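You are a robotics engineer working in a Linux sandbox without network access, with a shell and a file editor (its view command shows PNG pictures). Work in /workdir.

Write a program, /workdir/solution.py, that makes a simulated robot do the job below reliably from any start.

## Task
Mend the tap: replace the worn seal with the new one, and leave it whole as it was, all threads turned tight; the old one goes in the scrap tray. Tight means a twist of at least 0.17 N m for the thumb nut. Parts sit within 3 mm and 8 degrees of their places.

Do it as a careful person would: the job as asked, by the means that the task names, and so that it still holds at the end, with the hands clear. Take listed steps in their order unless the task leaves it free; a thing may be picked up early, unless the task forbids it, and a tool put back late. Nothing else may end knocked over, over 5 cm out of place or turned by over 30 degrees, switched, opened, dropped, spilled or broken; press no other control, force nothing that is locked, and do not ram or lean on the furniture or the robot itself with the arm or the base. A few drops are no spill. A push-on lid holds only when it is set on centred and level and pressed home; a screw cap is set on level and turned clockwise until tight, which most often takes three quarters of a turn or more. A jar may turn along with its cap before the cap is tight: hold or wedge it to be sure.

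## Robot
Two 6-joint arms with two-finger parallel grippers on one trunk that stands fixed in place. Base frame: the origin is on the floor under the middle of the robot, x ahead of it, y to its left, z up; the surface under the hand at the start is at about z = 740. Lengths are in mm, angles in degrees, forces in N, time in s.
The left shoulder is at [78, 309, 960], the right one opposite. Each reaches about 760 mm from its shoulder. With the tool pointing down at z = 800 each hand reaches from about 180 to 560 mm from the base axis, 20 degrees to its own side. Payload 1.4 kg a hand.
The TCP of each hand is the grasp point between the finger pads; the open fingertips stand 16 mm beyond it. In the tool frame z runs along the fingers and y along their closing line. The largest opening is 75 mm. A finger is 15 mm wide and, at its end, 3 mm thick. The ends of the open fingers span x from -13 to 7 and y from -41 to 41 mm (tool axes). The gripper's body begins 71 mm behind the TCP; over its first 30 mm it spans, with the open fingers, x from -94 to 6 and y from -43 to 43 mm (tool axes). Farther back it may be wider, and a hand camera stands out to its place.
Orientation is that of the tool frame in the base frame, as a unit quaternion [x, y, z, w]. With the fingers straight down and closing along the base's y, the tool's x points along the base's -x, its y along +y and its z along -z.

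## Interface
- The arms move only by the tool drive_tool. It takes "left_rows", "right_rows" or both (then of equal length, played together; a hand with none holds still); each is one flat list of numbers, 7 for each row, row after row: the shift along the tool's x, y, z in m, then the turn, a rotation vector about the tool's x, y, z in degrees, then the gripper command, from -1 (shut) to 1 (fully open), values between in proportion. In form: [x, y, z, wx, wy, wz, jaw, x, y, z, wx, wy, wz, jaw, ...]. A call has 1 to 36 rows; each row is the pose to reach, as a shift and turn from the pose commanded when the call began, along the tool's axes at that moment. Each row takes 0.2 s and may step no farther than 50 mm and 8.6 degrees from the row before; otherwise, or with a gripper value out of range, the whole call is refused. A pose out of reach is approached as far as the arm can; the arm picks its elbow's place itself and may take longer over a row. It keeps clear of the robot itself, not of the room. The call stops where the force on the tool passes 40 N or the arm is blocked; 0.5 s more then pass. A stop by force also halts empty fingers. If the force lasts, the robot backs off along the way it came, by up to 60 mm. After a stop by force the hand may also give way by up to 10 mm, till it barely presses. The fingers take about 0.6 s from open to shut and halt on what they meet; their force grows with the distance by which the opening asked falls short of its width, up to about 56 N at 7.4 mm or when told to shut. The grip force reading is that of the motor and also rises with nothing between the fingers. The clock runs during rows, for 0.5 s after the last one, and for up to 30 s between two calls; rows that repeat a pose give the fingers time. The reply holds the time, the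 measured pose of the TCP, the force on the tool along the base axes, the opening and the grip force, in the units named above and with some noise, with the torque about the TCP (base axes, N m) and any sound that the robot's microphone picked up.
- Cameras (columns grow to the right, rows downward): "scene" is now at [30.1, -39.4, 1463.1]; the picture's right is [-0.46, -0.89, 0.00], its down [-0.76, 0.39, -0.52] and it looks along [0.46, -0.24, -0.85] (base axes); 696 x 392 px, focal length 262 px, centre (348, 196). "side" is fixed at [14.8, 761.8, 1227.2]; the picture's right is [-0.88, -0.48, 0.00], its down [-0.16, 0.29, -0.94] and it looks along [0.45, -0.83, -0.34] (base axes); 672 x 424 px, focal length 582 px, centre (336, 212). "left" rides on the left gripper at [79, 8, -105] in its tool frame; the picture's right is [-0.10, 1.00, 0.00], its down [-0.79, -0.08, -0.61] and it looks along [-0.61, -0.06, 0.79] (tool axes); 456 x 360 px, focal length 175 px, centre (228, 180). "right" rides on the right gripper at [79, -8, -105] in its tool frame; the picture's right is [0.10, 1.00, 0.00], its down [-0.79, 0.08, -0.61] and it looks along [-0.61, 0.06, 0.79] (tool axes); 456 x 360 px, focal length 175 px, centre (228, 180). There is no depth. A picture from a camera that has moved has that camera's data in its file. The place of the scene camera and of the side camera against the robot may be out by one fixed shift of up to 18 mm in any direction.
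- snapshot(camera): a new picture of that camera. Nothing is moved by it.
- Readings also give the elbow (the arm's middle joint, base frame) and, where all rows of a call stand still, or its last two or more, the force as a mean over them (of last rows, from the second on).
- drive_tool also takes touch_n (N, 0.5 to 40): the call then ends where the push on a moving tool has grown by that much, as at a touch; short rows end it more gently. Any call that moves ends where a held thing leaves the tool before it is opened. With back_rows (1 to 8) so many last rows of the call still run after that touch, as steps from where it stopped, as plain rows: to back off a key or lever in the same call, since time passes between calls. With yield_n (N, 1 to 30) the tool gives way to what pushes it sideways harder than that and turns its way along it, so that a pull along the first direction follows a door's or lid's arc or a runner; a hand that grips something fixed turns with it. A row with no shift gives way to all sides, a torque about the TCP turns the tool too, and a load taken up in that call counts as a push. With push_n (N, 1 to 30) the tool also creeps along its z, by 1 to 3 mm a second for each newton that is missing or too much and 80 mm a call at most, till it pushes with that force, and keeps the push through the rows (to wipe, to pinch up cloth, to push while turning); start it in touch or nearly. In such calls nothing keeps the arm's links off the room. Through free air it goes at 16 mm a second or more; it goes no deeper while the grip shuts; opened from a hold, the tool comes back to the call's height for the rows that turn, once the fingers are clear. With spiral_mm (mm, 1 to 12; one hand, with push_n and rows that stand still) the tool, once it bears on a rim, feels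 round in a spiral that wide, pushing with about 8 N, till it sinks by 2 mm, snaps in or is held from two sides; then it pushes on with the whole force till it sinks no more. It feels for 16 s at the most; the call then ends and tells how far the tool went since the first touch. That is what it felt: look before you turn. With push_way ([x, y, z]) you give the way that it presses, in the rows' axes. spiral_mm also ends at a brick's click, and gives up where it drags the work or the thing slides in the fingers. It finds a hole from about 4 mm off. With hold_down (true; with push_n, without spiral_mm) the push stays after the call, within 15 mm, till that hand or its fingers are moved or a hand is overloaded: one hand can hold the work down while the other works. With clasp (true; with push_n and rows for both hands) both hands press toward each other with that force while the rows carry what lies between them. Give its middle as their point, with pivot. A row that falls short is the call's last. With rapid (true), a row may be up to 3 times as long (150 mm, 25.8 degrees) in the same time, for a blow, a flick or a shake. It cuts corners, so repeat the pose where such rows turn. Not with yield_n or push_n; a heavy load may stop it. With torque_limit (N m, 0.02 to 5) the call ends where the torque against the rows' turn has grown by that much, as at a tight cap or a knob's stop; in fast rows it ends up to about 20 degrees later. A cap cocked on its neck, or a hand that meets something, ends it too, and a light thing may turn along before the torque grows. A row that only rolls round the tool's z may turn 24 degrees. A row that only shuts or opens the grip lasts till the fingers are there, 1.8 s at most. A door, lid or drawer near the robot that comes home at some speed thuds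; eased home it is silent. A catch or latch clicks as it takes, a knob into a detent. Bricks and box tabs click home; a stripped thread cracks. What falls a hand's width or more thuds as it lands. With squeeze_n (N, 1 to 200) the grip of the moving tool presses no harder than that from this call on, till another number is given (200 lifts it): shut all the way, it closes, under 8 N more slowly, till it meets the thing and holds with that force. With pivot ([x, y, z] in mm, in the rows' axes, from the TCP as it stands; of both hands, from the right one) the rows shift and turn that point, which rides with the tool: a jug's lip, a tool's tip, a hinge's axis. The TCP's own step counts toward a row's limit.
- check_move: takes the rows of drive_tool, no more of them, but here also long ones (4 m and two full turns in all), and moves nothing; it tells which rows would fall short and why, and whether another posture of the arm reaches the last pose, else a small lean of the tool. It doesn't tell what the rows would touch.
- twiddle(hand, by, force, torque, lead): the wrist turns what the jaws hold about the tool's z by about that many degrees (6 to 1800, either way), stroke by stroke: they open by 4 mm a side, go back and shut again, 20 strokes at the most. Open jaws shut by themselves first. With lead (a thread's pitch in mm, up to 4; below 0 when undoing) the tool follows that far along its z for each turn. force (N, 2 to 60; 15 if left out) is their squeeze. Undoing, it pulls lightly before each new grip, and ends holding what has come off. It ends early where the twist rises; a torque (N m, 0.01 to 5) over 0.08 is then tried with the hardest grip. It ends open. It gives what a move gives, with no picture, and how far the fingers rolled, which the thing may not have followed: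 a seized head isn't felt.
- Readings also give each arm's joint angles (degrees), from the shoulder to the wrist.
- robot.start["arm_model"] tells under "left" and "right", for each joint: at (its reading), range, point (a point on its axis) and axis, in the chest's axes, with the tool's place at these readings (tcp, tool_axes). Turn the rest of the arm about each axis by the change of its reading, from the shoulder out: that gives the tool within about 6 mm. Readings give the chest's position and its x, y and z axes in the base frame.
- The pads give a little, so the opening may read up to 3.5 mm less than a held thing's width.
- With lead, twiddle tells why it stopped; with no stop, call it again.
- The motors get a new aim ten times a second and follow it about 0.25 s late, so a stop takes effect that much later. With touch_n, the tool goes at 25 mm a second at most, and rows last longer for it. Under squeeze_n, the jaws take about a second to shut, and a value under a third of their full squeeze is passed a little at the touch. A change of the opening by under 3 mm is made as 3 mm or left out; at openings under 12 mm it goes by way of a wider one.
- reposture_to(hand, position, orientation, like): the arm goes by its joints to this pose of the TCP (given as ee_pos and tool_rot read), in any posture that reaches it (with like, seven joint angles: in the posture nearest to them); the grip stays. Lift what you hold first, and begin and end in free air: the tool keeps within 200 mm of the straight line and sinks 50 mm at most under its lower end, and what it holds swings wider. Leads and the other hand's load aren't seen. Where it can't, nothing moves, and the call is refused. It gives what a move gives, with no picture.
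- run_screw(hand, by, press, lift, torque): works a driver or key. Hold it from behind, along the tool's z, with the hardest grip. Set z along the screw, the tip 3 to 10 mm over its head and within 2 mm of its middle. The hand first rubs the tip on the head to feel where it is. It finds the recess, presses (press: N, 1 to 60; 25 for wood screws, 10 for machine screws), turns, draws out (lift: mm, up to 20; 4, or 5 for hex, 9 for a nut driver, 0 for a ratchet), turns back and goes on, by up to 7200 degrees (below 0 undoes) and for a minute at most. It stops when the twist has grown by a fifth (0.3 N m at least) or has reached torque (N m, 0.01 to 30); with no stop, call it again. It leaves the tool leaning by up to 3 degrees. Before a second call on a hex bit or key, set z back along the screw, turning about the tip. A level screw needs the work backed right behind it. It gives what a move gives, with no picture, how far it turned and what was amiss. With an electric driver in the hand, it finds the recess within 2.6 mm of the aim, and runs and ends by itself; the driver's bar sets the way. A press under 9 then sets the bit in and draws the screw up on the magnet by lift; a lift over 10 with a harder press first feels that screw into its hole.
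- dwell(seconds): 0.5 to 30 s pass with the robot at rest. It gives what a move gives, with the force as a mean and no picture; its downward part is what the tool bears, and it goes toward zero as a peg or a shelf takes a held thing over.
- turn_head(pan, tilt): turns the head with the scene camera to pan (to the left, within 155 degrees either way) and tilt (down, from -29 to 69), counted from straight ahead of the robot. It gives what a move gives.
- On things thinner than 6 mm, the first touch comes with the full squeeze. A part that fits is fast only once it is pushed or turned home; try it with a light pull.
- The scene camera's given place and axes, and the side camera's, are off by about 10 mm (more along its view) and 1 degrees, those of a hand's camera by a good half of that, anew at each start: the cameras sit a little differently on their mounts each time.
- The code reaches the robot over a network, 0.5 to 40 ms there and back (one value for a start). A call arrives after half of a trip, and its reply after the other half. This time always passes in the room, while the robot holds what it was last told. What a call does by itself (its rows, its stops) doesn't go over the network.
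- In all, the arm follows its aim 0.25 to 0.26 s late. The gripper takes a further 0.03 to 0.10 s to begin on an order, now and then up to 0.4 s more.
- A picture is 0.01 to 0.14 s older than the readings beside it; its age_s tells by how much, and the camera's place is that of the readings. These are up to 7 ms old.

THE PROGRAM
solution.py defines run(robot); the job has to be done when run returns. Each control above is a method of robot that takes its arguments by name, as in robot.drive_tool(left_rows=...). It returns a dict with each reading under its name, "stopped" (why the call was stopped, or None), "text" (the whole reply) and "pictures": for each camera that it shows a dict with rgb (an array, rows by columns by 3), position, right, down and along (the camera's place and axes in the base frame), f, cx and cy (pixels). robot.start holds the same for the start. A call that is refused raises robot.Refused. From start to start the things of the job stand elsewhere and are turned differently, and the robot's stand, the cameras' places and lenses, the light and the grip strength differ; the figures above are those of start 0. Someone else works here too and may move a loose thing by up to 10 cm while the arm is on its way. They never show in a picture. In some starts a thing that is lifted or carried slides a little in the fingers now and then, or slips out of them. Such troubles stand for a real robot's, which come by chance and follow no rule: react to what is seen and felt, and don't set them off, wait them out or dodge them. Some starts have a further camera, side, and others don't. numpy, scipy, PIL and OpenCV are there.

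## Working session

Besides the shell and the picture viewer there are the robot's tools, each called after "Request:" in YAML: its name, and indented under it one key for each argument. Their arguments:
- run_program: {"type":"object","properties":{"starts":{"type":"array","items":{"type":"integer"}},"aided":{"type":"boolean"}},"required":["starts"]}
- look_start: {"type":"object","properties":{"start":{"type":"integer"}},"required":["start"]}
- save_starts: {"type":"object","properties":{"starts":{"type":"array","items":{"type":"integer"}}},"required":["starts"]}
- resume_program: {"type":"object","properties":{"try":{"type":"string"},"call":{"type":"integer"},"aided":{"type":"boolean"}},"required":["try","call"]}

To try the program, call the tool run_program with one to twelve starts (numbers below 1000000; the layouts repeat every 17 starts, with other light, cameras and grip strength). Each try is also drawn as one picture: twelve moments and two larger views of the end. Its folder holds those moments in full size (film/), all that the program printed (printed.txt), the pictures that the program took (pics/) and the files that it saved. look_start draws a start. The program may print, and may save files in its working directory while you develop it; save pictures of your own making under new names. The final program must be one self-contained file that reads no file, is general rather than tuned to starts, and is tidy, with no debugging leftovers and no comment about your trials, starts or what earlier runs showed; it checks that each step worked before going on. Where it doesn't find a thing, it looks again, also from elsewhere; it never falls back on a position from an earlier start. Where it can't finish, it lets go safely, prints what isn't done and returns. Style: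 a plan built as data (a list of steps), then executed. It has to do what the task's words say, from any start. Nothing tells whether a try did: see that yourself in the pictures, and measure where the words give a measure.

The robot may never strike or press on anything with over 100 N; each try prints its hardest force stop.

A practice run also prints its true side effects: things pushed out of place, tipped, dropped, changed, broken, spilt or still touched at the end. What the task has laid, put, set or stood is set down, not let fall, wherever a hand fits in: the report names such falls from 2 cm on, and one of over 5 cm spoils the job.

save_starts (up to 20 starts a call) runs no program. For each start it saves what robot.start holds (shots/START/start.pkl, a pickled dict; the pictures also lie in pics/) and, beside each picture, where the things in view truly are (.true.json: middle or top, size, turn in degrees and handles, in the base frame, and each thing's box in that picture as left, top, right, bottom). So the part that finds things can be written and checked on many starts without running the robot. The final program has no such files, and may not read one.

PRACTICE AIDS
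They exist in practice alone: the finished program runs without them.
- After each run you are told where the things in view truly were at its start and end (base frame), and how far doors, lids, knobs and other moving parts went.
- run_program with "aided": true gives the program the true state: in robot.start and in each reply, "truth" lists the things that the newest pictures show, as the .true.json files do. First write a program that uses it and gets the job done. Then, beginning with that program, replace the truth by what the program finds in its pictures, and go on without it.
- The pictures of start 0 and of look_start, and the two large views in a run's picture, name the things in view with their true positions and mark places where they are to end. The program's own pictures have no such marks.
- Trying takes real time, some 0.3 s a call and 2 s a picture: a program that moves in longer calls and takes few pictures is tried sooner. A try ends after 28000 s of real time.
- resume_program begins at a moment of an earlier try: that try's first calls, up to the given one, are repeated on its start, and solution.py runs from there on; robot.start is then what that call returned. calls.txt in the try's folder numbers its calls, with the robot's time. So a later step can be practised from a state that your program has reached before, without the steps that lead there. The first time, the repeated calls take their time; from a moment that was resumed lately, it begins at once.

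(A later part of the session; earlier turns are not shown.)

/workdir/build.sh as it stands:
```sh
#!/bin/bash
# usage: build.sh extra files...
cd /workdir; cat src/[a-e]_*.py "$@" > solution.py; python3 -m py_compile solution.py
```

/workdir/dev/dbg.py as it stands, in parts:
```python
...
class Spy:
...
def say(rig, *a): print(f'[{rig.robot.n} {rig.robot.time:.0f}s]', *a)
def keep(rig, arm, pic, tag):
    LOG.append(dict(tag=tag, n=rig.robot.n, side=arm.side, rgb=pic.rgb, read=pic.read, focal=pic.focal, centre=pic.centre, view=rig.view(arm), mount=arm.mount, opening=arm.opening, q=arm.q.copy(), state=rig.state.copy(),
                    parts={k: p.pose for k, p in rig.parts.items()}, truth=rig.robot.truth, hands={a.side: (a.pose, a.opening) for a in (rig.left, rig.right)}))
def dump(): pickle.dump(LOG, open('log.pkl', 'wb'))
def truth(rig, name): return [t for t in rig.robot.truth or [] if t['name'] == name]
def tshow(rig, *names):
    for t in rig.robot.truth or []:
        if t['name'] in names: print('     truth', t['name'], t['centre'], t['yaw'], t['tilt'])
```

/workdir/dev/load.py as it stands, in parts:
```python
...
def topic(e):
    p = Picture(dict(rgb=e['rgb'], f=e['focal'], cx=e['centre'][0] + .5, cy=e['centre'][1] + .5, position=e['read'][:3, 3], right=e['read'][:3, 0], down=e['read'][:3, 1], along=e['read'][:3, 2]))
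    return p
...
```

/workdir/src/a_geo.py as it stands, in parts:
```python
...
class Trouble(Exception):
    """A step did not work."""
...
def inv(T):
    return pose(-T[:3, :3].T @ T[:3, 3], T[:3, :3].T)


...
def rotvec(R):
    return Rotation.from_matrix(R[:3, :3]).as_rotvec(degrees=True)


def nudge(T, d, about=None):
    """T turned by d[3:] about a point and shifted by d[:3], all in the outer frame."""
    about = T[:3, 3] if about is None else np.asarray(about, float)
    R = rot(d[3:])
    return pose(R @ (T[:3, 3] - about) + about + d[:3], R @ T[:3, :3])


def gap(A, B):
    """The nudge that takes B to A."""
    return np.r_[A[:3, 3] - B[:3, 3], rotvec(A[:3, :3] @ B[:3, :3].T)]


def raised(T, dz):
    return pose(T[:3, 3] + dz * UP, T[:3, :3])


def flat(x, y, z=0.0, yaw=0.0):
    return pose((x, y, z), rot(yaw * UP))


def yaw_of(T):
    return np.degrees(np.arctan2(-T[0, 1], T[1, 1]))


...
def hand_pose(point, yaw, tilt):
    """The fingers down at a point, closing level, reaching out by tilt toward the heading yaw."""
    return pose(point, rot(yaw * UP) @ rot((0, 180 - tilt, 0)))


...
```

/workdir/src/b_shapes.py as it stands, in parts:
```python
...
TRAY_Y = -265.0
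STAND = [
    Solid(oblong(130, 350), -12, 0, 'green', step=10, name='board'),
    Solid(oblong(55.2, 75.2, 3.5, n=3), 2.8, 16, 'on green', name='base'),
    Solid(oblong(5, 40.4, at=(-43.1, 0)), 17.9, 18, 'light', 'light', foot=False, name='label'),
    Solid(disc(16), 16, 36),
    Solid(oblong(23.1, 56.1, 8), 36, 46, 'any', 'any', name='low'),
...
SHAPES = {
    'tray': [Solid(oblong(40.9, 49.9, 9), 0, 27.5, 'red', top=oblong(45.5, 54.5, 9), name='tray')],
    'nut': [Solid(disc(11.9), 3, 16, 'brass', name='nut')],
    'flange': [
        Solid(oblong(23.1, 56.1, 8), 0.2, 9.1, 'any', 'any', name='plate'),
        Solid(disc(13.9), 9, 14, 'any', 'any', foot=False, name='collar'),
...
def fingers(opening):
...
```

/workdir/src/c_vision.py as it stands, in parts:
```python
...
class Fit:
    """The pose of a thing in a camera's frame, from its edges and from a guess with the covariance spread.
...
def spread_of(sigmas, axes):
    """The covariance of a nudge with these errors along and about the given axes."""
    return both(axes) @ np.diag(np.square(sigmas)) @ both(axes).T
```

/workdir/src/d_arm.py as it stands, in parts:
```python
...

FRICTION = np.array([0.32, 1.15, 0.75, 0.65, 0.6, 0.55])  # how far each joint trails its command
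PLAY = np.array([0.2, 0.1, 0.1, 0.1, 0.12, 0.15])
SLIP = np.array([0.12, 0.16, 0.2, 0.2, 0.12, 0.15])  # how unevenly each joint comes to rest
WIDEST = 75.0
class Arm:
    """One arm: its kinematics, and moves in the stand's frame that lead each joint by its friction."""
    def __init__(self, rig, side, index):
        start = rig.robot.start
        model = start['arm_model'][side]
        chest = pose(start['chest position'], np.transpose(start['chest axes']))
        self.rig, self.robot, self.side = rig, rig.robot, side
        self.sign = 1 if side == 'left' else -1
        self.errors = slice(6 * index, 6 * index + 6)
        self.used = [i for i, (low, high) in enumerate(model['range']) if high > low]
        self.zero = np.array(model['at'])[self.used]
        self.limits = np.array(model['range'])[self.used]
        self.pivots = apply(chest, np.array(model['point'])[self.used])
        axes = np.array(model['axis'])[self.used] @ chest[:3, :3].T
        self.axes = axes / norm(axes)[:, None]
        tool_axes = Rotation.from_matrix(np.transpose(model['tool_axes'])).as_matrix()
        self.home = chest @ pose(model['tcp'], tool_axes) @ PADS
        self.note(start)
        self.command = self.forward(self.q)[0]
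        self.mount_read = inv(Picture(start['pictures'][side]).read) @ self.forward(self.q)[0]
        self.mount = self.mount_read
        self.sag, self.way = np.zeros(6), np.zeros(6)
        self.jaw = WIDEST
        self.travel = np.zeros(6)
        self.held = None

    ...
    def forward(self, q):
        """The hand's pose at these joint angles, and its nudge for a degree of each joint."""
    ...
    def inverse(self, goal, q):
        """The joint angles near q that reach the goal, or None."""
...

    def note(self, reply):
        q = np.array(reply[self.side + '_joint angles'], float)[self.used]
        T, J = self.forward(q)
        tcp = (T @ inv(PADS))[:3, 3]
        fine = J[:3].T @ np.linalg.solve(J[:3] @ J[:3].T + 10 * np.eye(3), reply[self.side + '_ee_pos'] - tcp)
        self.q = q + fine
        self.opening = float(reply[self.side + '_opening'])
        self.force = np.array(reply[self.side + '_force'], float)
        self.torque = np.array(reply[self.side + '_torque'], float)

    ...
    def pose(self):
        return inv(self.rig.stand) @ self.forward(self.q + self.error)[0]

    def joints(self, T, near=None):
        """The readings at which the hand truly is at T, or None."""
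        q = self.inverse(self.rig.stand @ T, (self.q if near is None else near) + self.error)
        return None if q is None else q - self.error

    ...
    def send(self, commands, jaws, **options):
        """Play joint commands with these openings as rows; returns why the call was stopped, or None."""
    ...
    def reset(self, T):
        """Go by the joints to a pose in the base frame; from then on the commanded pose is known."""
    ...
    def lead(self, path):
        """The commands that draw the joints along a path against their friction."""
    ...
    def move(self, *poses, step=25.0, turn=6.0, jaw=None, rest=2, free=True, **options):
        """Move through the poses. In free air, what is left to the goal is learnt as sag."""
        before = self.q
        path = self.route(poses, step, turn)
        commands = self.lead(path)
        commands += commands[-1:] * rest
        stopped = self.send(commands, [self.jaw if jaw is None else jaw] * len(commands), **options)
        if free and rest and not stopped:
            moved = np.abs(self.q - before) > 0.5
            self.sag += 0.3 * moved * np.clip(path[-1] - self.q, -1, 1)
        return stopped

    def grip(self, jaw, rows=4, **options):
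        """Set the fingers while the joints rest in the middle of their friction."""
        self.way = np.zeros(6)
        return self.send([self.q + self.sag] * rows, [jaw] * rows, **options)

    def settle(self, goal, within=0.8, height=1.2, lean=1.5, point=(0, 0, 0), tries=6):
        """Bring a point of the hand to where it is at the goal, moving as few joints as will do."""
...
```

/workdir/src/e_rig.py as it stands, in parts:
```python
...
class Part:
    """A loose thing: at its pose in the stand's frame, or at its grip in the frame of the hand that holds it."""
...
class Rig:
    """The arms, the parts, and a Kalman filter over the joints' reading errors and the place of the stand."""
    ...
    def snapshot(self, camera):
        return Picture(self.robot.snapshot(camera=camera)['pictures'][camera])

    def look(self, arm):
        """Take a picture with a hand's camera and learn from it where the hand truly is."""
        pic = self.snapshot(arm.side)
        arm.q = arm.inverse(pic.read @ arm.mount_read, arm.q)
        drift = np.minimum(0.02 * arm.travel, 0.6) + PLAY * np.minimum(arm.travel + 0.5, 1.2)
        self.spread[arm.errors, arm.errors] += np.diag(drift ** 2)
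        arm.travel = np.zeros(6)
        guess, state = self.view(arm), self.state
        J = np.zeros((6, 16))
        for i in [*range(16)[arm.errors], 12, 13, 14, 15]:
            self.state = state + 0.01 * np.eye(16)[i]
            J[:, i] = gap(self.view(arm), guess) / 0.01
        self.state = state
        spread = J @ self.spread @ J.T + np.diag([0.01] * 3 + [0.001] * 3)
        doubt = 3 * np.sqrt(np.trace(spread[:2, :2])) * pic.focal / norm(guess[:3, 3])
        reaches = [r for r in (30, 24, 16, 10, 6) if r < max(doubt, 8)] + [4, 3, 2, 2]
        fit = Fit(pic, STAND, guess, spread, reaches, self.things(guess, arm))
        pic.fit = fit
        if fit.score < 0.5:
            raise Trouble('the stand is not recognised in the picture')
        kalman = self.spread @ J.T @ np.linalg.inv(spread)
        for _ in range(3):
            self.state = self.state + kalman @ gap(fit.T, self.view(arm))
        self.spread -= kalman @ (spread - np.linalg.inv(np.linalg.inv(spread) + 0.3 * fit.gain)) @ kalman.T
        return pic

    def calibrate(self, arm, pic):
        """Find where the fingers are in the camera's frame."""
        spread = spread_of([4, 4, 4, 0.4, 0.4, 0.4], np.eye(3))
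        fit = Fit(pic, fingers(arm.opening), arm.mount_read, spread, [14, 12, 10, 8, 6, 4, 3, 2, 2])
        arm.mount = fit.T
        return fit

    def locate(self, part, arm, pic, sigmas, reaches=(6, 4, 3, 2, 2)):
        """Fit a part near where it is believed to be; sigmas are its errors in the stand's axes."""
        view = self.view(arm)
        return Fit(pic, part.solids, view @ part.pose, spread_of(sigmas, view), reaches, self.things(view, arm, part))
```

```bash
cd /workdir && cat > dev/kin2.py <<'EOF'
from load import *
from scipy.optimize import least_squares
class FakeRobot: pass
def mkrig(start):
    r = FakeRobot(); r.start = pickle.load(open(f'/workdir/shots/{start}/start.pkl', 'rb')); return Rig(r)
for start in (7, 3):
    log = pickle.load(open(f'/workdir/runs/010_start{start}/log.pkl', 'rb'))
    rig = mkrig(start)
    for arm in (rig.left, rig.right):
        E = [e for e in log if e['tag'] == 'k' and e['side'] == arm.side]
        obs = []
        for e in E:
            pic = topic(e); v = e['view']
            kind = lambda k: 'nut' if 'nut' in k else k
            G = [(SHAPES[kind(k)], v @ T) for k, T in e['parts'].items() if T is not None] + [(fingers(o), v @ T) for T, o in e['hands'].values()]
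            f = Fit(pic, STAND, v, spread_of([5,5,5,2,2,2], np.eye(3)), [4,3,2,2,2], G)
            C = np.linalg.inv(f.gain + np.diag([1/25]*3+[1/4]*3))
            obs.append((e, f, np.linalg.cholesky(np.linalg.inv(C)).T))
        c = [t for t in E[0]['truth'] if t['name'] == 'tap stand'][0]['centre']
        stand = flat(c[0], c[1], 752, 0)
        def grav(q):
            T, J = arm.forward(q); return -J[2] / 5
        def res(x, use, w=True):
            out = []
            mount = nudge(E[0]['mount'], x[6:12] * use[0])
            for e, f, L in obs:
                q = e['q'] + x[:6] - use[1] * x[12:18] * e['way'] + use[2] * x[18:24] * grav(e['q']) + use[3] * x[24:30] * (e['q'] - obs[0][0]['q']) / 100
                hand = inv(stand) @ arm.forward(q)[0]
                view = mount @ inv(hand)
                if w: out.append(L @ gap(f.T, view))
                else: out.append(gap(inv(f.T) @ mount, hand))
            if not w: return np.array(out)
            return np.r_[np.ravel(out), x[:6] / 5, x[6:9] / 5, x[9:12] / 1, x[12:18] / 1, x[18:24] / 2, x[24:30] / 3]
        print('start', start, arm.side, 'scores', np.round([f.score for _, f, _ in obs], 2).min())
        for use in ((0,0,0,0), (1,0,0,0), (1,1,0,0), (1,1,1,0), (1,1,1,1)):
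            s = least_squares(res, np.zeros(30), args=(use,))
            r = res(s.x, use, False)
            print(' ', use, 'cost', round(s.cost), 'rms', r.std(0), 'off', s.x[:6])
            if use[1]: print('      mount', s.x[6:12], 'play', s.x[12:18], 'grav', s.x[18:24], 'scale', s.x[24:30])
EOF
cd dev && time python3 kin2.py
```

```text
start 7 left scores 0.9
  (0, 0, 0, 0) cost 4063 rms [1.59 2.17 1.15 0.32 0.22 0.21] off [-0.69 -0.4   1.41  0.26 -0.43  0.02]
  (1, 0, 0, 0) cost 1413 rms [0.98 0.98 0.89 0.15 0.23 0.2 ] off [-0.17  0.89  0.11  0.48  0.45  0.46]
  (1, 1, 0, 0) cost 351 rms [0.57 0.67 0.54 0.11 0.2  0.09] off [-0.32  0.97 -0.05  0.48  0.21  0.27]
      mount [-0.21 -2.55  7.63 -0.3   0.4   0.35] play [0.19 0.07 0.01 0.05 0.03 0.03] grav [0. 0. 0. 0. 0. 0.] scale [0. 0. 0. 0. 0. 0.]
  (1, 1, 1, 0) cost 242 rms [0.71 0.43 0.49 0.11 0.24 0.1 ] off [-0.46  1.29 -0.9   1.48  0.08  0.11]
      mount [ 0.58  2.05  5.1  -0.15  0.34  0.26] play [0.18 0.09 0.02 0.04 0.04 0.03] grav [ 0.   -0.17 -0.44  2.11  0.4   0.68] scale [0. 0. 0. 0. 0. 0.]
  (1, 1, 1, 1) cost 210 rms [0.55 0.42 0.49 0.08 0.17 0.08] off [-0.5   1.1  -0.92  1.07  0.1   0.  ]
      mount [ 0.75  1.4   5.42 -0.38  0.34  0.26] play [0.17 0.08 0.03 0.04 0.03 0.07] grav [ 0.   -0.13 -0.06  3.37  0.69  0.65] scale [ 0.21  1.06  1.07  2.46  0.7  -0.03]
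start 7 right scores 0.9
  (0, 0, 0, 0) cost 3397 rms [1.42 2.57 1.93 0.27 0.4  0.25] off [-1.18  0.87  0.01  2.12 -0.15 -2.64]
  (1, 0, 0, 0) cost 1707 rms [1.33 1.62 2.07 0.27 0.6  0.25] off [-1.33  1.48 -0.5   1.92 -0.26 -2.55]
  (1, 1, 0, 0) cost 899 rms [1.3  1.46 2.13 0.26 0.52 0.14] off [-1.17  1.38 -0.42  1.92 -0.14 -2.42]
      mount [-0.81 -2.25  4.15 -0.69  0.06  0.2 ] play [ 0.15  0.1   0.04 -0.06  0.05  0.09] grav [0. 0. 0. 0. 0. 0.] scale [0. 0. 0. 0. 0. 0.]
  (1, 1, 1, 0) cost 395 rms [1.16 1.04 1.18 0.29 0.4  0.14] off [-0.82  4.13 -4.86  3.83  0.54 -2.06]
      mount [-0.13  1.67  3.9  -0.2  -0.35 -0.18] play [0.15 0.1  0.01 0.02 0.06 0.06] grav [ 0.   -1.25  2.   -0.23 -0.57 -1.19] scale [0. 0. 0. 0. 0. 0.]
  (1, 1, 1, 1) cost 279 rms [1.13 0.79 1.12 0.23 0.33 0.21] off [-0.72  3.16 -2.74  1.06  0.39 -1.89]
      mount [ 0.22  1.15  7.68 -0.75 -0.41 -0.25] play [ 0.16  0.1  -0.    0.02  0.09  0.06] grav [-0.   -0.36  0.48  3.21  5.3  -0.39] scale [-1.46 -0.83  0.9   3.45  5.54 -0.29]
start 3 left scores 0.95
  (0, 0, 0, 0) cost 5762 rms [1.55 2.27 1.04 0.18 0.19 0.15] off [ 0.25 -0.58  0.9  -1.2   0.19 -0.57]
  (1, 0, 0, 0) cost 1447 rms [0.87 1.98 1.22 0.38 0.18 0.15] off [ 0.71 -0.48  0.19 -0.94  0.54  0.16]
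  (1, 1, 0, 0) cost 514 rms [0.6  1.2  1.08 0.37 0.15 0.11] off [ 0.62 -0.65  0.59 -1.38  0.51  0.13]
      mount [-0.85  2.94  6.    0.29 -0.58 -0.4 ] play [ 0.21  0.04  0.06  0.03  0.11 -0.02] grav [0. 0. 0. 0. 0. 0.] scale [0. 0. 0. 0. 0. 0.]
  (1, 1, 1, 0) cost 239 rms [0.36 1.15 0.61 0.29 0.19 0.1 ] off [ 0.57 -4.57  4.02 -2.28  0.42 -0.04]
      mount [-0.37  4.42  3.3   0.08 -0.67 -0.49] play [0.21 0.07 0.04 0.   0.09 0.05] grav [-0.    1.79 -2.09  2.03  0.9   3.95] scale [0. 0. 0. 0. 0. 0.]
  (1, 1, 1, 1) cost 189 rms [0.48 0.97 0.59 0.29 0.24 0.11] off [ 0.51 -2.7   1.35 -0.8  -0.02  0.14]
      mount [-0.07  6.62  0.03  0.67 -0.74 -0.55] play [0.2  0.07 0.04 0.02 0.1  0.06] grav [ 0.    0.77 -0.6   0.58 -0.76  0.73] scale [ 0.43  2.08  0.4  -1.3  -2.98  0.59]
start 3 right scores 0.9
  (0, 0, 0, 0) cost 2758 rms [1.42 1.96 1.49 0.17 0.27 0.18] off [-0.24 -0.16  0.9   0.59  0.77 -0.66]
  (1, 0, 0, 0) cost 1489 rms [1.25 1.19 1.27 0.17 0.39 0.19] off [-0.49  0.78  0.65  0.08  0.67 -0.81]
  (1, 1, 0, 0) cost 329 rms [0.71 0.45 1.   0.15 0.28 0.09] off [-0.25  1.28 -0.46  0.8   0.82 -0.7 ]
      mount [-0.86 -4.08  7.05  0.05  0.01  0.07] play [0.18 0.08 0.01 0.   0.07 0.11] grav [0. 0. 0. 0. 0. 0.] scale [0. 0. 0. 0. 0. 0.]
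  (1, 1, 1, 0) cost 236 rms [0.61 0.42 0.98 0.17 0.22 0.13] off [-0.15  1.53 -1.89  1.03  0.93 -0.63]
      mount [-0.42 -3.32  7.74 -0.06 -0.02  0.02] play [0.17 0.07 0.01 0.   0.09 0.09] grav [ 0.   -0.05  1.04 -0.93 -2.04  0.78] scale [0. 0. 0. 0. 0. 0.]
  (1, 1, 1, 1) cost 204 rms [0.65 0.41 0.93 0.15 0.2  0.13] off [-0.17 -0.61  1.03 -0.31  0.89 -0.69]
      mount [-0.38 -6.06  9.57 -0.2  -0.04  0.01] play [ 0.18  0.07  0.02 -0.    0.08  0.11] grav [ 0.    1.23 -0.83  0.36 -3.34 -0.34] scale [-0.54 -2.23 -0.45  0.75 -0.49 -0.27]
real	0m35.596s
user	0m34.861s
sys	0m0.211s
```

```bash
cd /workdir && python3 - <<'EOF'
import re
s = open('src/d_arm.py').read()
s = s.replace("""FRICTION = np.array([0.32, 1.15, 0.75, 0.65, 0.6, 0.55])  # how far each joint trails its command
PLAY = np.array([0.2, 0.1, 0.1, 0.1, 0.12, 0.15])
""", """PLAY = np.array([0.18, 0.08, 0.03, 0.02, 0.07, 0.07])  # how far each link trails its motor's reading
FRICTION = np.array([0.32, 1.15, 0.75, 0.65, 0.6, 0.55]) + PLAY  # how far each link trails its command
""")
s = s.replace("""        self.note(start)
        self.command = self.forward(self.q)[0]
""", """        self.q, self.slack = np.array(start[side + '_joint angles'], float)[self.used], np.zeros(6)
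        self.note(start)
        self.command = self.forward(self.q)[0]
""")
s = s.replace("""        self.q = q + fine
""", """        self.read(q + fine)
""")
s = s.replace("""    def note(self, reply):
""", """    def read(self, motors):
        self.q = np.clip(self.q, motors - PLAY, motors + PLAY)
        self.slack = self.q - motors

    def note(self, reply):
""")
s = s.replace("""        if free and rest and not stopped:
""", """        self.q = self.q - (self.way != 0) * (self.slack + self.way * PLAY)
        if free and rest and not stopped:
""")
open('src/d_arm.py', 'w').write(s)
s = open('src/e_rig.py').read()
s = s.replace("arm.q = arm.inverse(pic.read @ arm.mount_read, arm.q)", "arm.read(arm.inverse(pic.read @ arm.mount_read, arm.q))")
s = s.replace("PLAY * np.minimum(arm.travel + 0.5, 1.2)", "0.1 * np.minimum(arm.travel + 0.5, 1.2)")
open('src/e_rig.py', 'w').write(s)
EOF
cat > dev/common.py <<'EOF'
import os
def start_aided(robot):
    robot = Spy(robot); rig = Rig(robot)
    c = truth(rig, 'tap stand')[0]['centre']
    rig.state[12:] = c[0], c[1], 752, 0
    P = rig.parts
    P['tray'] = Part('tray', 'tray', flat(0, TRAY_Y))
    P['body'] = Part('body', 'body', flat(0, 0, 50)); P['flange'] = Part('flange', 'flange', flat(0, 0, 84))
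    P['nutL'] = Part('nutL', 'nut', flat(0, 46, 93)); P['nutR'] = Part('nutR', 'nut', flat(0, -46, 93))
    for arm in (rig.left, rig.right):
        arm.reset(hand_pose((290, arm.sign * 360, 970), 0, 10))
    return rig
def look(rig, arm, tag=''):
    before = arm.pose
    pic = rig.look(arm); keep(rig, arm, pic, tag)
    say(rig, 'look', tag, 'jump', gap(arm.pose, before), 'score', round(pic.fit.score, 2), pic.fit.count)
    return pic
def state_of(rig):
    skip = ('rig', 'robot', 'held')
    return dict(state=rig.state, spread=rig.spread, n=rig.robot.n,
                arms={a.side: {k: v for k, v in vars(a).items() if k not in skip} for a in (rig.left, rig.right)},
                parts={k: dict(kind=p.kind, home=p.home, rest=p.rest, grip=p.grip, arm=p.arm and p.arm.side) for k, p in rig.parts.items()})
def checkpoint(rig, name):
    pickle.dump(state_of(rig), open(f'ck_{name}.pkl', 'wb')); say(rig, 'CHECKPOINT', name)
def restore(robot, blob, start):
    import base64
    S = pickle.loads(base64.b64decode(blob))
    rig = Rig.__new__(Rig); rig.robot = Spy(robot); rig.robot.n = S['n']; rig.state, rig.spread, rig.parts = S['state'], S['spread'], {}
    for side, d in S['arms'].items():
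        a = Arm.__new__(Arm); vars(a).update(d); a.rig, a.robot, a.held = rig, rig.robot, None; setattr(rig, side, a)
    for k, d in S['parts'].items():
        p = rig.parts[k] = Part(k, d['kind'], d['home']); p.rest, p.grip = d['rest'], d['grip']; p.arm = d['arm'] and getattr(rig, d['arm'])
    return rig
def run(robot):
    rig = restore(robot, BLOB, None) if 'BLOB' in globals() else start_aided(robot)
    try: body(rig)
    finally: dump()

def calib(rig, arm):
    arm.move(hand_pose((40, arm.sign*170, 110), -10*arm.sign, 15))
    pic = rig.snapshot(arm.side); f = rig.calibrate(arm, pic); say(rig, 'mount', gap(inv(arm.mount_read) @ arm.mount, np.eye(4)), f.score)
    look(rig, arm, 'cal')
def loc(rig, arm, pic, part, sig=(2, 2, 3, .1, .1, .1)):
    f = rig.locate(part, arm, pic, sig); T = inv(rig.view(arm)) @ f.T
    say(rig, part.name, T[:3, 3], rotvec(T), round(f.score, 2), f.count); return T
EOF
cat > dev/blob.sh <<'EOF'
#!/bin/bash
# blob.sh runs/NNN/ck_x.pkl -> dev/blob.py
echo "BLOB = '$(base64 -w0 $1)'" > /workdir/dev/blob.py
python3 -c "import pickle;print('call', pickle.load(open('$1','rb'))['n'])"
EOF
chmod +x dev/blob.sh
cat > dev/exp4.py <<'EOF'
def least_tilt(arm, points, yaws, low=20):
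    for tilt in range(low, 60, 2):
        qs = [arm.joints(hand_pose(p, y, tilt)) for p in points for y in yaws]
        if all(q is not None and q[2] > 42 for q in qs): return tilt
    raise Trouble('reach')
def unscrew(rig, arm, nut):
    robot = rig.robot; s = arm.sign; y0 = 46 * s
    a, b = (-75, 15) if s > 0 else (-15, 75)
    tilt = least_tilt(arm, [(0, y0, 103), (0, y0, 135)], (a, (a + b) / 2, b)); say(rig, 'tilt', tilt)
    arm.move(hand_pose((-20, 120 * s, 160), -20 * s, tilt), hand_pose((0, y0 + 4 * s, 135), a, tilt), jaw=33)
    pic = look(rig, arm, 'above'); loc(rig, arm, pic, nut)
    for k in range(56):
        z = nut.rest[2, 3] + 9.5
        goal = hand_pose((0, y0, z), a, tilt)
        ys = np.linspace(a, b, 12)[1:]
        turn = [hand_pose((0, y0, z + (8 if i >= 9 else 0)), y, tilt) for i, y in enumerate(ys)]
        back = [hand_pose((0, y0, z), y, tilt) for y in np.linspace(b, a, 12)[1:]]
        if k % 6 == 0:
            if k == 0: arm.move(goal, step=10)
            else:
                arm.move(hand_pose((0, y0, z), b, tilt), rest=0, free=False); arm.grip(33, rows=2)
                arm.move(*back, turn=12)
            pic = look(rig, arm, 'back'); T = loc(rig, arm, pic, nut); tshow(rig, 'thumb nut')
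            say(rig, 'expected', nut.rest[2, 3], 'miss', gap(arm.pose, goal)); nut.rest = flat(0, y0, T[2, 3])
            arm.settle(goal, 1.2, 1.5, 3, tries=3)
            arm.grip(0 if k == 0 else 18, rows=4); say(rig, 'gripped', arm.opening, robot.last[arm.side + '_grip_force'], gap(arm.pose, goal))
            arm.move(*turn, turn=12, free=False, rest=1)
        else:
            q = arm.q; path = []
            for T in [hand_pose((0, y0, z), b, tilt)] * 3 + back + back[-1:] * 3 + turn + turn[-1:]:
                q = arm.joints(T, q); path.append(q)
            arm.send(arm.lead(path), [18] + [33] * 14 + [18] * 14)
        nut.rest = raised(nut.rest, 0.25)
        d = gap(arm.pose, hand_pose((0, y0, z), b, tilt))
        say(rig, 'stroke', k, d, arm.opening, robot.last[arm.side + '_grip_force'], arm.force, arm.torque)
        if d[2] > 5:
            arm.move(raised(arm.pose, 15), free=False)
            say(rig, 'lifted', gap(arm.pose, hand_pose((0, y0, z), b, tilt)), arm.opening)
            if arm.opening > 21: break
    nut.grip = inv(arm.pose) @ flat(*arm.pose[:2, 3], arm.pose[2, 3] - 9.5); nut.arm = arm
    pic = look(rig, arm, 'held'); T = loc(rig, arm, pic, nut, (3, 3, 3, 3, 3, .1)); nut.grip = inv(arm.pose) @ T; tshow(rig, 'thumb nut')
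    checkpoint(rig, 'off' + arm.side)
    arm.move(hand_pose((-20, 110 * s, 140), -20 * s, tilt), hand_pose((-70, 115 * s, 35), -20 * s, tilt))
    pic = look(rig, arm, 'park'); T = loc(rig, arm, pic, nut, (3, 3, 3, 3, 3, .1)); nut.grip = inv(arm.pose) @ T
    goal = flat(-70, 115 * s, -6, yaw_of(nut.pose)) @ inv(nut.grip)
    arm.move(goal, step=6, free=False); say(rig, 'down', nut.pose[:3, 3], arm.force)
    nut.rest = nut.pose; nut.arm = None
    arm.grip(45); arm.move(raised(arm.pose, 40)); pic = look(rig, arm, 'parked'); nut.rest = loc(rig, arm, pic, nut); tshow(rig, 'thumb nut')
    arm.move(hand_pose((-120, 250 * s, 180), -10 * s, 15))
def body(rig):
    for arm, nut in ((rig.left, 'nutL'), (rig.right, 'nutR')):
        calib(rig, arm); unscrew(rig, arm, rig.parts[nut])
    checkpoint(rig, 'nuts')
EOF
./build.sh dev/dbg.py dev/common.py dev/exp4.py
```

```text
(no output)
```

Request:
run_program:
  starts: [9,0]
  aided: true

```text
start 9: the program crashed; ended at 24 s after 18 calls; force stops 0; side effects: tap nozzle is still touched; tap nut1 is still touched; picture: runs/011_start9/film.png
truly, at the start (base frame, mm): new seal middle [565.0, 325.0, 758.0], turned 72.0 degrees; valve body middle [516.0, 84.0, 819.0], turned -90.0 degrees; nozzle flange middle [522.0, 100.0, 865.0], turned -90.0 degrees; thumb nut middle [522.0, 146.0, 853.0], turned -90.0 degrees; thumb nut middle [522.0, 54.0, 853.0], turned -90.0 degrees; tap scrap top [522.0, -165.0, 756.0], turned -90.0 degrees; tap stand middle [522.0, 100.0, 804.0], turned -90.0 degrees; green parts board middle [522.0, 100.0, 746.0], turned -90.0 degrees; scrap tray middle [522.0, -165.0, 766.0], turned -90.0 degrees
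truly, at the end (base frame, mm): new seal middle [565.0, 325.0, 758.0], turned 73.0 degrees; valve body middle [517.0, 108.0, 819.0], turned -80.0 degrees; nozzle flange middle [520.0, 125.0, 865.0], turned -80.0 degrees; thumb nut middle [512.0, 170.0, 853.0], turned -40.0 degrees; thumb nut middle [527.0, 80.0, 853.0], turned -80.0 degrees; tap scrap top [522.0, -165.0, 756.0], turned -90.0 degrees; tap stand middle [520.0, 125.0, 804.0], turned -80.0 degrees; green parts board middle [522.0, 100.0, 746.0], turned -90.0 degrees; tap leaflet middle [799.0, 94.0, 873.0], turned -88.0 degrees; scrap tray middle [522.0, -165.0, 766.0], turned -90.0 degrees
[4 6s] mount [ 0.79 -0.95  0.55 -0.   -0.11  0.  ] 0.9333333333333333
[5 6s] look cal jump [-9.05  3.74 -3.65  0.71  5.8  -2.19] score 0.86 327
[5 6s] tilt 20
[7 10s] look above jump [ 7.7   2.54 -0.98  0.22 -0.53 -0.06] score 0.82 339
[7 10s] nutL [-0.35 45.63 92.8 ] [ 0. -0.  0.] 0.78 40
[9 12s] look back jump [-0.69  1.24 -0.85  0.16  0.27 -0.01] score 0.89 350
[9 12s] nutL [-0.15 44.57 92.78] [ 0.  0. -0.] 0.82 40
     truth thumb nut [522.0, 146.0, 853.0] -90.0 0
     truth thumb nut [522.0, 54.0, 853.0] -90.0 0
[9 12s] expected 93.0 miss [-3.36  4.96  2.32  0.73  0.8   0.12]
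[13 17s] gripped 23.3 52.4 [-1.86  3.89  4.07  0.45  0.55  0.08]
[14 20s] stroke 0 [-2.52  4.91  5.25  0.6   0.66 -0.74] 23.3 53.0 [-10.7   6.5  -1. ] [-0.21 -0.04 -0.11]
[15 21s] lifted [-3.16  5.76  6.98  0.71  0.82  0.22] 23.3
[16 21s] look held jump [-2.15 -6.1  -2.99 -1.01  0.33 -0.28] score 0.83 277
[16 21s] nutL [-4.97 45.8  97.45] [-0.98  0.12 -0.28] 0.52 23
     truth thumb nut [522.0, 146.0, 853.0] 0.0 0
     truth thumb nut [522.0, 54.0, 853.0] -90.0 0
[16 21s] CHECKPOINT offleft
Traceback (most recent call last):
  File "solution.py", line 679, in run
    try: body(rig)
         ~~~~^^^^^
  File "solution.py", line 740, in body
    calib(rig, arm); unscrew(rig, arm, rig.parts[nut])
                     ~~~~~~~^^^^^^^^^^^^^^^^^^^^^^^^^^
  File "solution.py", line 732, in unscrew
    pic = look(rig, arm, 'park'); T = loc(rig, arm, pic, nut, (3, 3, 3, 3, 3, .1)); nut.grip = inv(arm.pose) @ T
  File "solution.py", line 658, in look
    pic = rig.look(arm); keep(rig, arm, pic, tag)
  File "solution.py", line 599, in look
    raise Trouble('the stand is not recognised in the picture')
<run_path>.Trouble: the stand is not recognised in the picture

start 0: the program ran to its end; ended at 452 s after 142 calls; force stops 0; side effects: none; picture: runs/011_start0/film.png
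truly, at the start (base frame, mm): new seal middle [360.0, 120.0, 758.0], turned 81.0 degrees; valve body middle [467.0, -66.0, 819.0], turned -90.0 degrees; nozzle flange middle [472.0, -50.0, 865.0], turned -90.0 degrees; thumb nut middle [472.0, -4.0, 853.0], turned -90.0 degrees; thumb nut middle [472.0, -96.0, 853.0], turned -90.0 degrees; tap scrap top [472.0, -315.0, 756.0], turned -90.0 degrees; tap stand middle [472.0, -50.0, 804.0], turned -90.0 degrees; green parts board middle [472.0, -50.0, 746.0], turned -90.0 degrees; scrap tray middle [472.0, -315.0, 766.0], turned -90.0 degrees; blue work t-shirt middle [655.0, 518.0, 784.0], its own corners (two of the hem, then the upper outer ends) [[749.0, 527.0, 745.0], [644.0, 499.0, 742.0], [735.0, 647.0, 752.0], [724.0, 458.0, 741.0]], the middle of its top edge [544.0, 550.0, 745.0], 12% lying open
truly, at the end (base frame, mm): new seal middle [360.0, 120.0, 758.0], turned 81.0 degrees; valve body middle [467.0, -66.0, 819.0], turned -91.0 degrees; nozzle flange middle [472.0, -49.0, 865.0], turned -89.0 degrees; thumb nut middle [400.0, 70.0, 760.0], turned -103.0 degrees; thumb nut middle [396.0, -164.0, 760.0], turned -114.0 degrees; tap scrap top [472.0, -315.0, 756.0], turned -90.0 degrees; scrap tray middle [472.0, -315.0, 766.0], turned -90.0 degrees; tap stand middle [472.0, -50.0, 804.0], turned -90.0 degrees; green parts board middle [472.0, -50.0, 746.0], turned -90.0 degrees
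-0.17 -0.17 -0.07]
[116 381s] stroke 17 [-3.49  4.33  0.26 -0.03  1.15 -0.46] 23.8 44.6 [-12.   -1.8  -2.5] [-0.13 -0.03 -0.09]
[120 387s] look back jump [ 0.1   0.23 -0.23  0.01 -0.05 -0.08] score 0.86 274
[120 387s] nutR [  0.07 -46.32  98.15] [-0.  0.  0.] 0.65 40
     truth thumb nut [400.0, 70.0, 760.0] -103.0 0
     truth thumb nut [472.0, -96.0, 857.0] 49.0 0
[120 387s] expected 98.14438637767877 miss [ 0.57  0.55 -0.49  0.12  0.09 -0.01]
[121 388s] gripped 23.8 44.6 [ 0.21 -0.58 -0.44 -0.19  0.14 -0.14]
[122 391s] stroke 18 [-3.43  4.97  0.08  0.14  0.93 -0.61] 23.8 44.0 [-10.8  -1.2  -2.9] [-0.11 -0.04 -0.11]
[123 399s] stroke 19 [-3.5   4.89 -0.61  0.13  0.91 -0.51] 23.8 43.9 [-11.6  -0.9  -2.9] [-0.17 -0.13 -0.09]
[124 406s] stroke 20 [-3.46  4.91 -0.86  0.13  0.9  -0.51] 23.8 44.3 [-11.   -1.3  -2.8] [-0.17 -0.04 -0.12]
[125 414s] stroke 21 [-3.84  4.7  -1.12  0.08  0.97 -0.42] 23.6 39.0 [-11.3  -2.2  -4.1] [-0.13 -0.01 -0.08]
[126 421s] stroke 22 [-3.32  5.2  -0.79  0.2   0.87 -0.3 ] 23.6 33.7 [-9.1 -1.4 -2.7] [-0.19  0.   -0.1 ]
[127 429s] stroke 23 [-2.72  5.35 -0.23  0.21  0.78 -0.37] 23.6 33.7 [-11.1  -1.3  -2.8] [-0.18 -0.01 -0.1 ]
[131 434s] look back jump [-0.    0.17 -0.22  0.07  0.01 -0.22] score 0.86 272
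[131 434s] nutR [ -0.12 -46.36  99.61] [0. 0. 0.] 0.55 40
     truth thumb nut [400.0, 70.0, 760.0] -103.0 0
     truth thumb nut [472.0, -96.0, 859.0] -149.0 0
[131 434s] expected 99.64804164479207 miss [ 0.21 -0.87 -0.5  -0.14 -0.23 -0.1 ]
[132 436s] gripped 23.6 33.3 [ 0.28 -0.79 -0.42 -0.11 -0.25 -0.16]
[133 440s] stroke 24 [-0.8  -0.87  6.19  0.    0.64 -1.07] 23.6 33.5 [-10.3  -3.3  -2. ] [-0.02 -0.05 -0.07]
[134 441s] lifted [-1.36 -1.18 16.79 -0.3   1.28 -0.59] 23.6
[135 441s] look held jump [ 4.03 -4.98  0.91 -0.48 -0.78  0.04] score 0.96 322
[135 441s] nutR [  2.78 -50.68 116.5 ] [-2.35 -0.66  0.06] 0.83 24
     truth thumb nut [400.0, 70.0, 760.0] -103.0 0
     truth thumb nut [474.0, -103.0, 876.0] -59.0 1
[135 441s] CHECKPOINT offright
[137 445s] look park jump [-1.75  0.93 -2.16  0.5   0.31  0.  ] score 0.96 299
[137 445s] nutR [ -70.17 -112.76   19.9 ] [ -2.51   1.08 -54.55] 1.0 24
[138 447s] down [ -74.22 -114.84   -0.12] [ 0.2  1.4 11.5]
[141 450s] look parked jump [-0.86  1.71  0.65  0.01 -0.16  0.35] score 0.96 341
[141 450s] nutR [ -75.22 -114.98   -1.75] [ -1.07   1.14 -54.64] 1.0 40
     truth thumb nut [400.0, 70.0, 760.0] -103.0 0
     truth thumb nut [396.0, -164.0, 760.0] -114.0 0
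[142 452s] CHECKPOINT nuts
```

```bash
cd /workdir
grep -v truth runs/011_start0/printed.txt | head -75 | cut -c1-170; ls runs/011_start0
```

```text
[4 6s] mount [ 5.51  3.33 -4.77  0.56  0.04 -0.39] 1.0
[5 6s] look cal jump [-5.74  2.    1.07  0.11  1.69  0.84] score 0.82 328
[5 6s] tilt 20
[7 10s] look above jump [ 2.96  4.18 -1.56  0.28  0.18 -0.21] score 0.83 345
[7 10s] nutL [ 0.39 44.74 95.33] [ 0. -0.  0.] 0.72 40
[9 12s] look back jump [-0.62  0.07 -0.43  0.06  0.11  0.03] score 0.8 363
[9 12s] nutL [ 0.51 45.15 95.34] [-0. -0.  0.] 0.57 40
[9 12s] expected 93.0 miss [-2.41  1.94  3.06  0.46  0.66 -0.19]
[13 17s] gripped 23.2 56.0 [-1.16  1.48  3.31  0.4   0.45  0.25]
[14 20s] stroke 0 [-1.07  2.88  4.48  0.5   0.15 -0.8 ] 23.2 56.6 [-9.2  9.7 -0.3] [ 0.11  0.16 -0.06]
[15 28s] stroke 1 [ 4.33  2.25  2.28  0.74 -1.01 -0.66] 23.6 44.0 [-8.5 10.  -1.2] [ 0.16  0.14 -0.09]
[16 35s] stroke 2 [ 4.02  2.46  2.36  0.86 -0.84 -0.61] 23.8 43.7 [-9.4 11.1 -1.7] [ 0.17  0.1  -0.1 ]
[17 42s] stroke 3 [ 3.73  2.39  1.89  0.82 -0.76 -0.62] 23.8 44.7 [-9.5  9.8 -2.2] [ 0.17  0.08 -0.1 ]
[18 50s] stroke 4 [ 3.13  3.03  1.46  0.95 -0.65 -0.42] 23.6 34.2 [-8.8 10.6 -2.1] [ 0.11  0.11 -0.12]
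[19 57s] stroke 5 [ 3.8   2.88  1.35  0.99 -0.74 -0.4 ] 23.6 34.0 [-5.2  7.9 -2.1] [ 0.06  0.11 -0.12]
[23 62s] look back jump [-0.42 -0.48 -0.45 -0.01  0.05 -0.15] score 0.81 360
[23 62s] nutL [ 0.25 45.23 96.84] [0. 0. 0.] 0.65 40
[23 62s] expected 96.84391343639953 miss [-0.56 -3.07 -0.54 -0.59 -0.32 -0.24]
[27 67s] gripped 23.6 39.2 [ 1.28 -2.21  0.52 -0.23 -0.72  0.08]
[28 70s] stroke 6 [3.34 3.09 1.26 0.8  0.06 0.04] 23.6 38.9 [-9.3 10.1  0. ] [-0.03 -0.08 -0.1 ]
[29 78s] stroke 7 [ 3.3   3.3  -0.17  0.64 -0.26 -0.29] 23.6 33.5 [-9.   9.2 -2.3] [ 0.11  0.16 -0.06]
[30 85s] stroke 8 [ 2.72  3.3   0.62  0.69 -0.15 -0.33] 23.6 44.5 [-7.7  8.7 -2.2] [ 0.02  0.12 -0.08]
[31 93s] stroke 9 [ 2.58  2.89  0.71  0.64  0.02 -0.21] 23.8 43.5 [-9.3 10.5 -1.6] [-0.04  0.16 -0.11]
[32 100s] stroke 10 [ 2.46  2.54  0.37  0.7   0.28 -0.23] 23.8 44.5 [-9.8 10.  -2.9] [-0.12 -0.07 -0.04]
[33 107s] stroke 11 [ 1.56  2.92 -0.6   0.55  0.06 -0.32] 23.8 44.6 [-9.6 10.2 -1.2] [ 0.04  0.09 -0.08]
[37 112s] look back jump [-0.32  0.35 -0.76  0.07  0.11 -0.02] score 0.8 349
[37 112s] nutL [ 0.28 45.74 98.62] [0. 0. 0.] 0.5 40
[37 112s] expected 98.3420094885698 miss [-1.   -0.04 -1.71  0.18  0.37  0.13]
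[39 115s] gripped 23.8 44.8 [ 0.24 -0.77 -0.94  0.04 -0.03 -0.65]
[40 118s] stroke 12 [ 1.37  3.1  -0.21  0.62  0.14 -0.57] 23.8 44.2 [-9.6 10.1 -2.8] [ 0.09  0.11 -0.11]
[41 126s] stroke 13 [ 1.29  2.99 -0.34  0.61  0.2  -0.58] 23.8 44.2 [-9.2 10.7 -2.3] [ 0.03  0.11 -0.1 ]
[42 133s] stroke 14 [ 1.72  2.82  0.08  0.63  0.16 -0.48] 23.8 44.2 [-4.6  6.7 -1.1] [ 0.04  0.06 -0.1 ]
[43 140s] stroke 15 [ 0.62  2.64 -1.09  0.53  0.46 -0.59] 23.8 44.3 [-9.5 11.6 -2.4] [ 0.01  0.11 -0.11]
[44 148s] stroke 16 [ 1.16  2.88 -0.52  0.76  0.36 -0.51] 23.8 43.6 [-9.9 10.5 -3.1] [ 0.01  0.11 -0.11]
[45 155s] stroke 17 [ 0.66  2.34 -0.72  0.58  0.51 -0.61] 23.6 44.3 [-9.9 10.2 -2.2] [-0.03  0.05 -0.08]
[49 160s] look back jump [-0.29  0.41 -0.25  0.07  0.09  0.03] score 0.79 362
[49 160s] nutL [ 0.45 45.53 99.81] [0. 0. 0.] 0.55 40
[49 160s] expected 100.11598308456746 miss [-1.35 -0.12 -2.42  0.15  0.14  0.1 ]
[53 165s] gripped 23.6 44.7 [ 0.23  0.45 -1.55  0.39 -0.27  0.22]
[54 169s] stroke 18 [ 0.47  2.91 -0.46  0.61  0.5  -0.48] 23.6 43.9 [-7.6  8.8 -2.7] [ 0.    0.04 -0.04]
[55 176s] stroke 19 [ 1.58  3.06 -0.25  0.64  0.17 -0.04] 23.6 38.9 [-10.1  10.9  -2.6] [-0.04  0.01 -0.11]
[56 184s] stroke 20 [ 1.81  3.02 -1.11  0.73  0.16 -0.67] 23.6 39.0 [-6.3  7.2 -1.6] [ 0.1   0.18 -0.11]
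[57 191s] stroke 21 [ 0.88  2.71 -0.37  0.69  0.56 -0.47] 23.6 43.6 [-10.2  10.1  -3.7] [-0.07  0.13 -0.09]
[58 198s] stroke 22 [ 1.5   2.49 -1.36  0.61  0.35 -0.45] 23.6 38.3 [-8.8  9.9 -1.6] [-0.01  0.08 -0.07]
[59 206s] stroke 23 [ 1.64  2.62 -0.35  0.64  0.26 -0.7 ] 23.6 44.0 [-9.2 10.4 -3.1] [ 0.08  0.14 -0.13]
[63 211s] look back jump [-0.47  0.17 -0.45  0.06  0.1  -0.11] score 0.81 350
[63 211s] nutL [  0.16  45.58 101.29] [ 0. -0.  0.] 0.6 40
[63 211s] expected 101.31454925129992 miss [ 0.19 -0.65 -1.3  -0.13 -0.12  0.  ]
[64 212s] gripped 23.8 44.8 [ 1.05 -1.15 -0.21 -0.21 -0.3  -0.13]
[65 216s] stroke 24 [ 0.8   1.21  6.13  0.44  0.39 -0.83] 23.6 43.9 [-10.4  10.6  -2.9] [-0.09 -0.03 -0.06]
[66 217s] lifted [ 0.51  2.37 19.37  0.68  0.53 -0.28] 23.6
[67 217s] look held jump [-2.93 -3.66 -2.41 -0.31  0.27 -0.08] score 0.8 272
[67 217s] nutL [ -1.68  44.7  119.31] [-0.18  0.35 -0.07] 0.5 24
[67 217s] CHECKPOINT offleft
[69 220s] look park jump [ 1.66  3.24  0.07  0.5  -0.34  0.29] score 0.95 292
[69 220s] nutL [-68.54 117.35  21.38] [  1.05   2.56 -34.45] 0.83 24
[70 222s] down [-72.07 118.81   2.54] [ 2.2  1.  12.8]
[73 225s] look parked jump [ 0.46  0.91  0.78 -0.   -0.16  0.03] score 0.91 321
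[73 225s] nutL [-71.48 120.71   0.46] [  0.6    1.38 -34.39] 0.98 40
[76 231s] mount [ 3.44 -1.19 -0.86 -0.35  0.04  0.22] 0.9733333333333334
[77 231s] look cal jump [-9.02 -0.43 -2.25 -0.99 -1.59  0.99] score 0.82 306
[77 231s] tilt 20
[79 234s] look above jump [-1.33  3.04 -0.56  0.01  0.28 -0.05] score 0.89 275
[79 234s] nutR [  0.68 -46.71  93.27] [ 0.  0. -0.] 0.85 40
[81 236s] look back jump [ 0.34 -0.2  -0.67 -0.05  0.15 -0.19] score 0.85 277
[81 236s] nutR [  0.9  -46.53  93.57] [0. 0. 0.] 0.85 40
[81 236s] expected 93.0 miss [ 0.38 -0.2   1.65 -0.26  0.51 -0.25]
[85 241s] gripped 23.2 56.1 [ 0.34 -0.45  2.1  -0.32  0.55 -0.64]
[86 244s] stroke 0 [-3.14  5.19  2.56  0.36  0.5  -0.41] 23.2 55.6 [-12.3  -2.   -3.4] [-0.19 -0.14 -0.13]
[87 251s] stroke 1 [-3.56  4.77  1.65  0.25  0.57 -0.34] 23.6 33.1 [-10.3  -1.7  -3.7] [-0.21  0.05 -0.11]
[88 259s] stroke 2 [-3.68  4.33  1.39  0.05  0.72 -0.27] 23.6 38.8 [-11.6  -1.9  -3. ] [-0.15 -0.11 -0.07]
[89 267s] stroke 3 [-3.86  3.42  0.15  0.12  0.59 -0.17] 23.6 44.4 [-10.5  -1.6  -2.4] [-0.15 -0.04 -0.1 ]
[90 274s] stroke 4 [-3.18  3.14  0.75 -0.21  0.89 -0.02] 23.6 44.0 [-12.7  -1.9  -1.7] [-0.16 -0.35 -0.07]
[91 282s] stroke 5 [-3.17  3.75 -0.41  0.04  0.77 -0.03] 23.8 44.5 [-11.5  -1.8  -3.3] [-0.18 -0.15 -0.09]
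[95 287s] look back jump [-0.12 -0.08 -0.63 -0.02  0.09 -0.2 ] score 0.87 278
calls.txt
ck_nuts.pkl
ck_offleft.pkl
ck_offright.pkl
film
film.png
log.pkl
pics
printed.txt
solution.py
```

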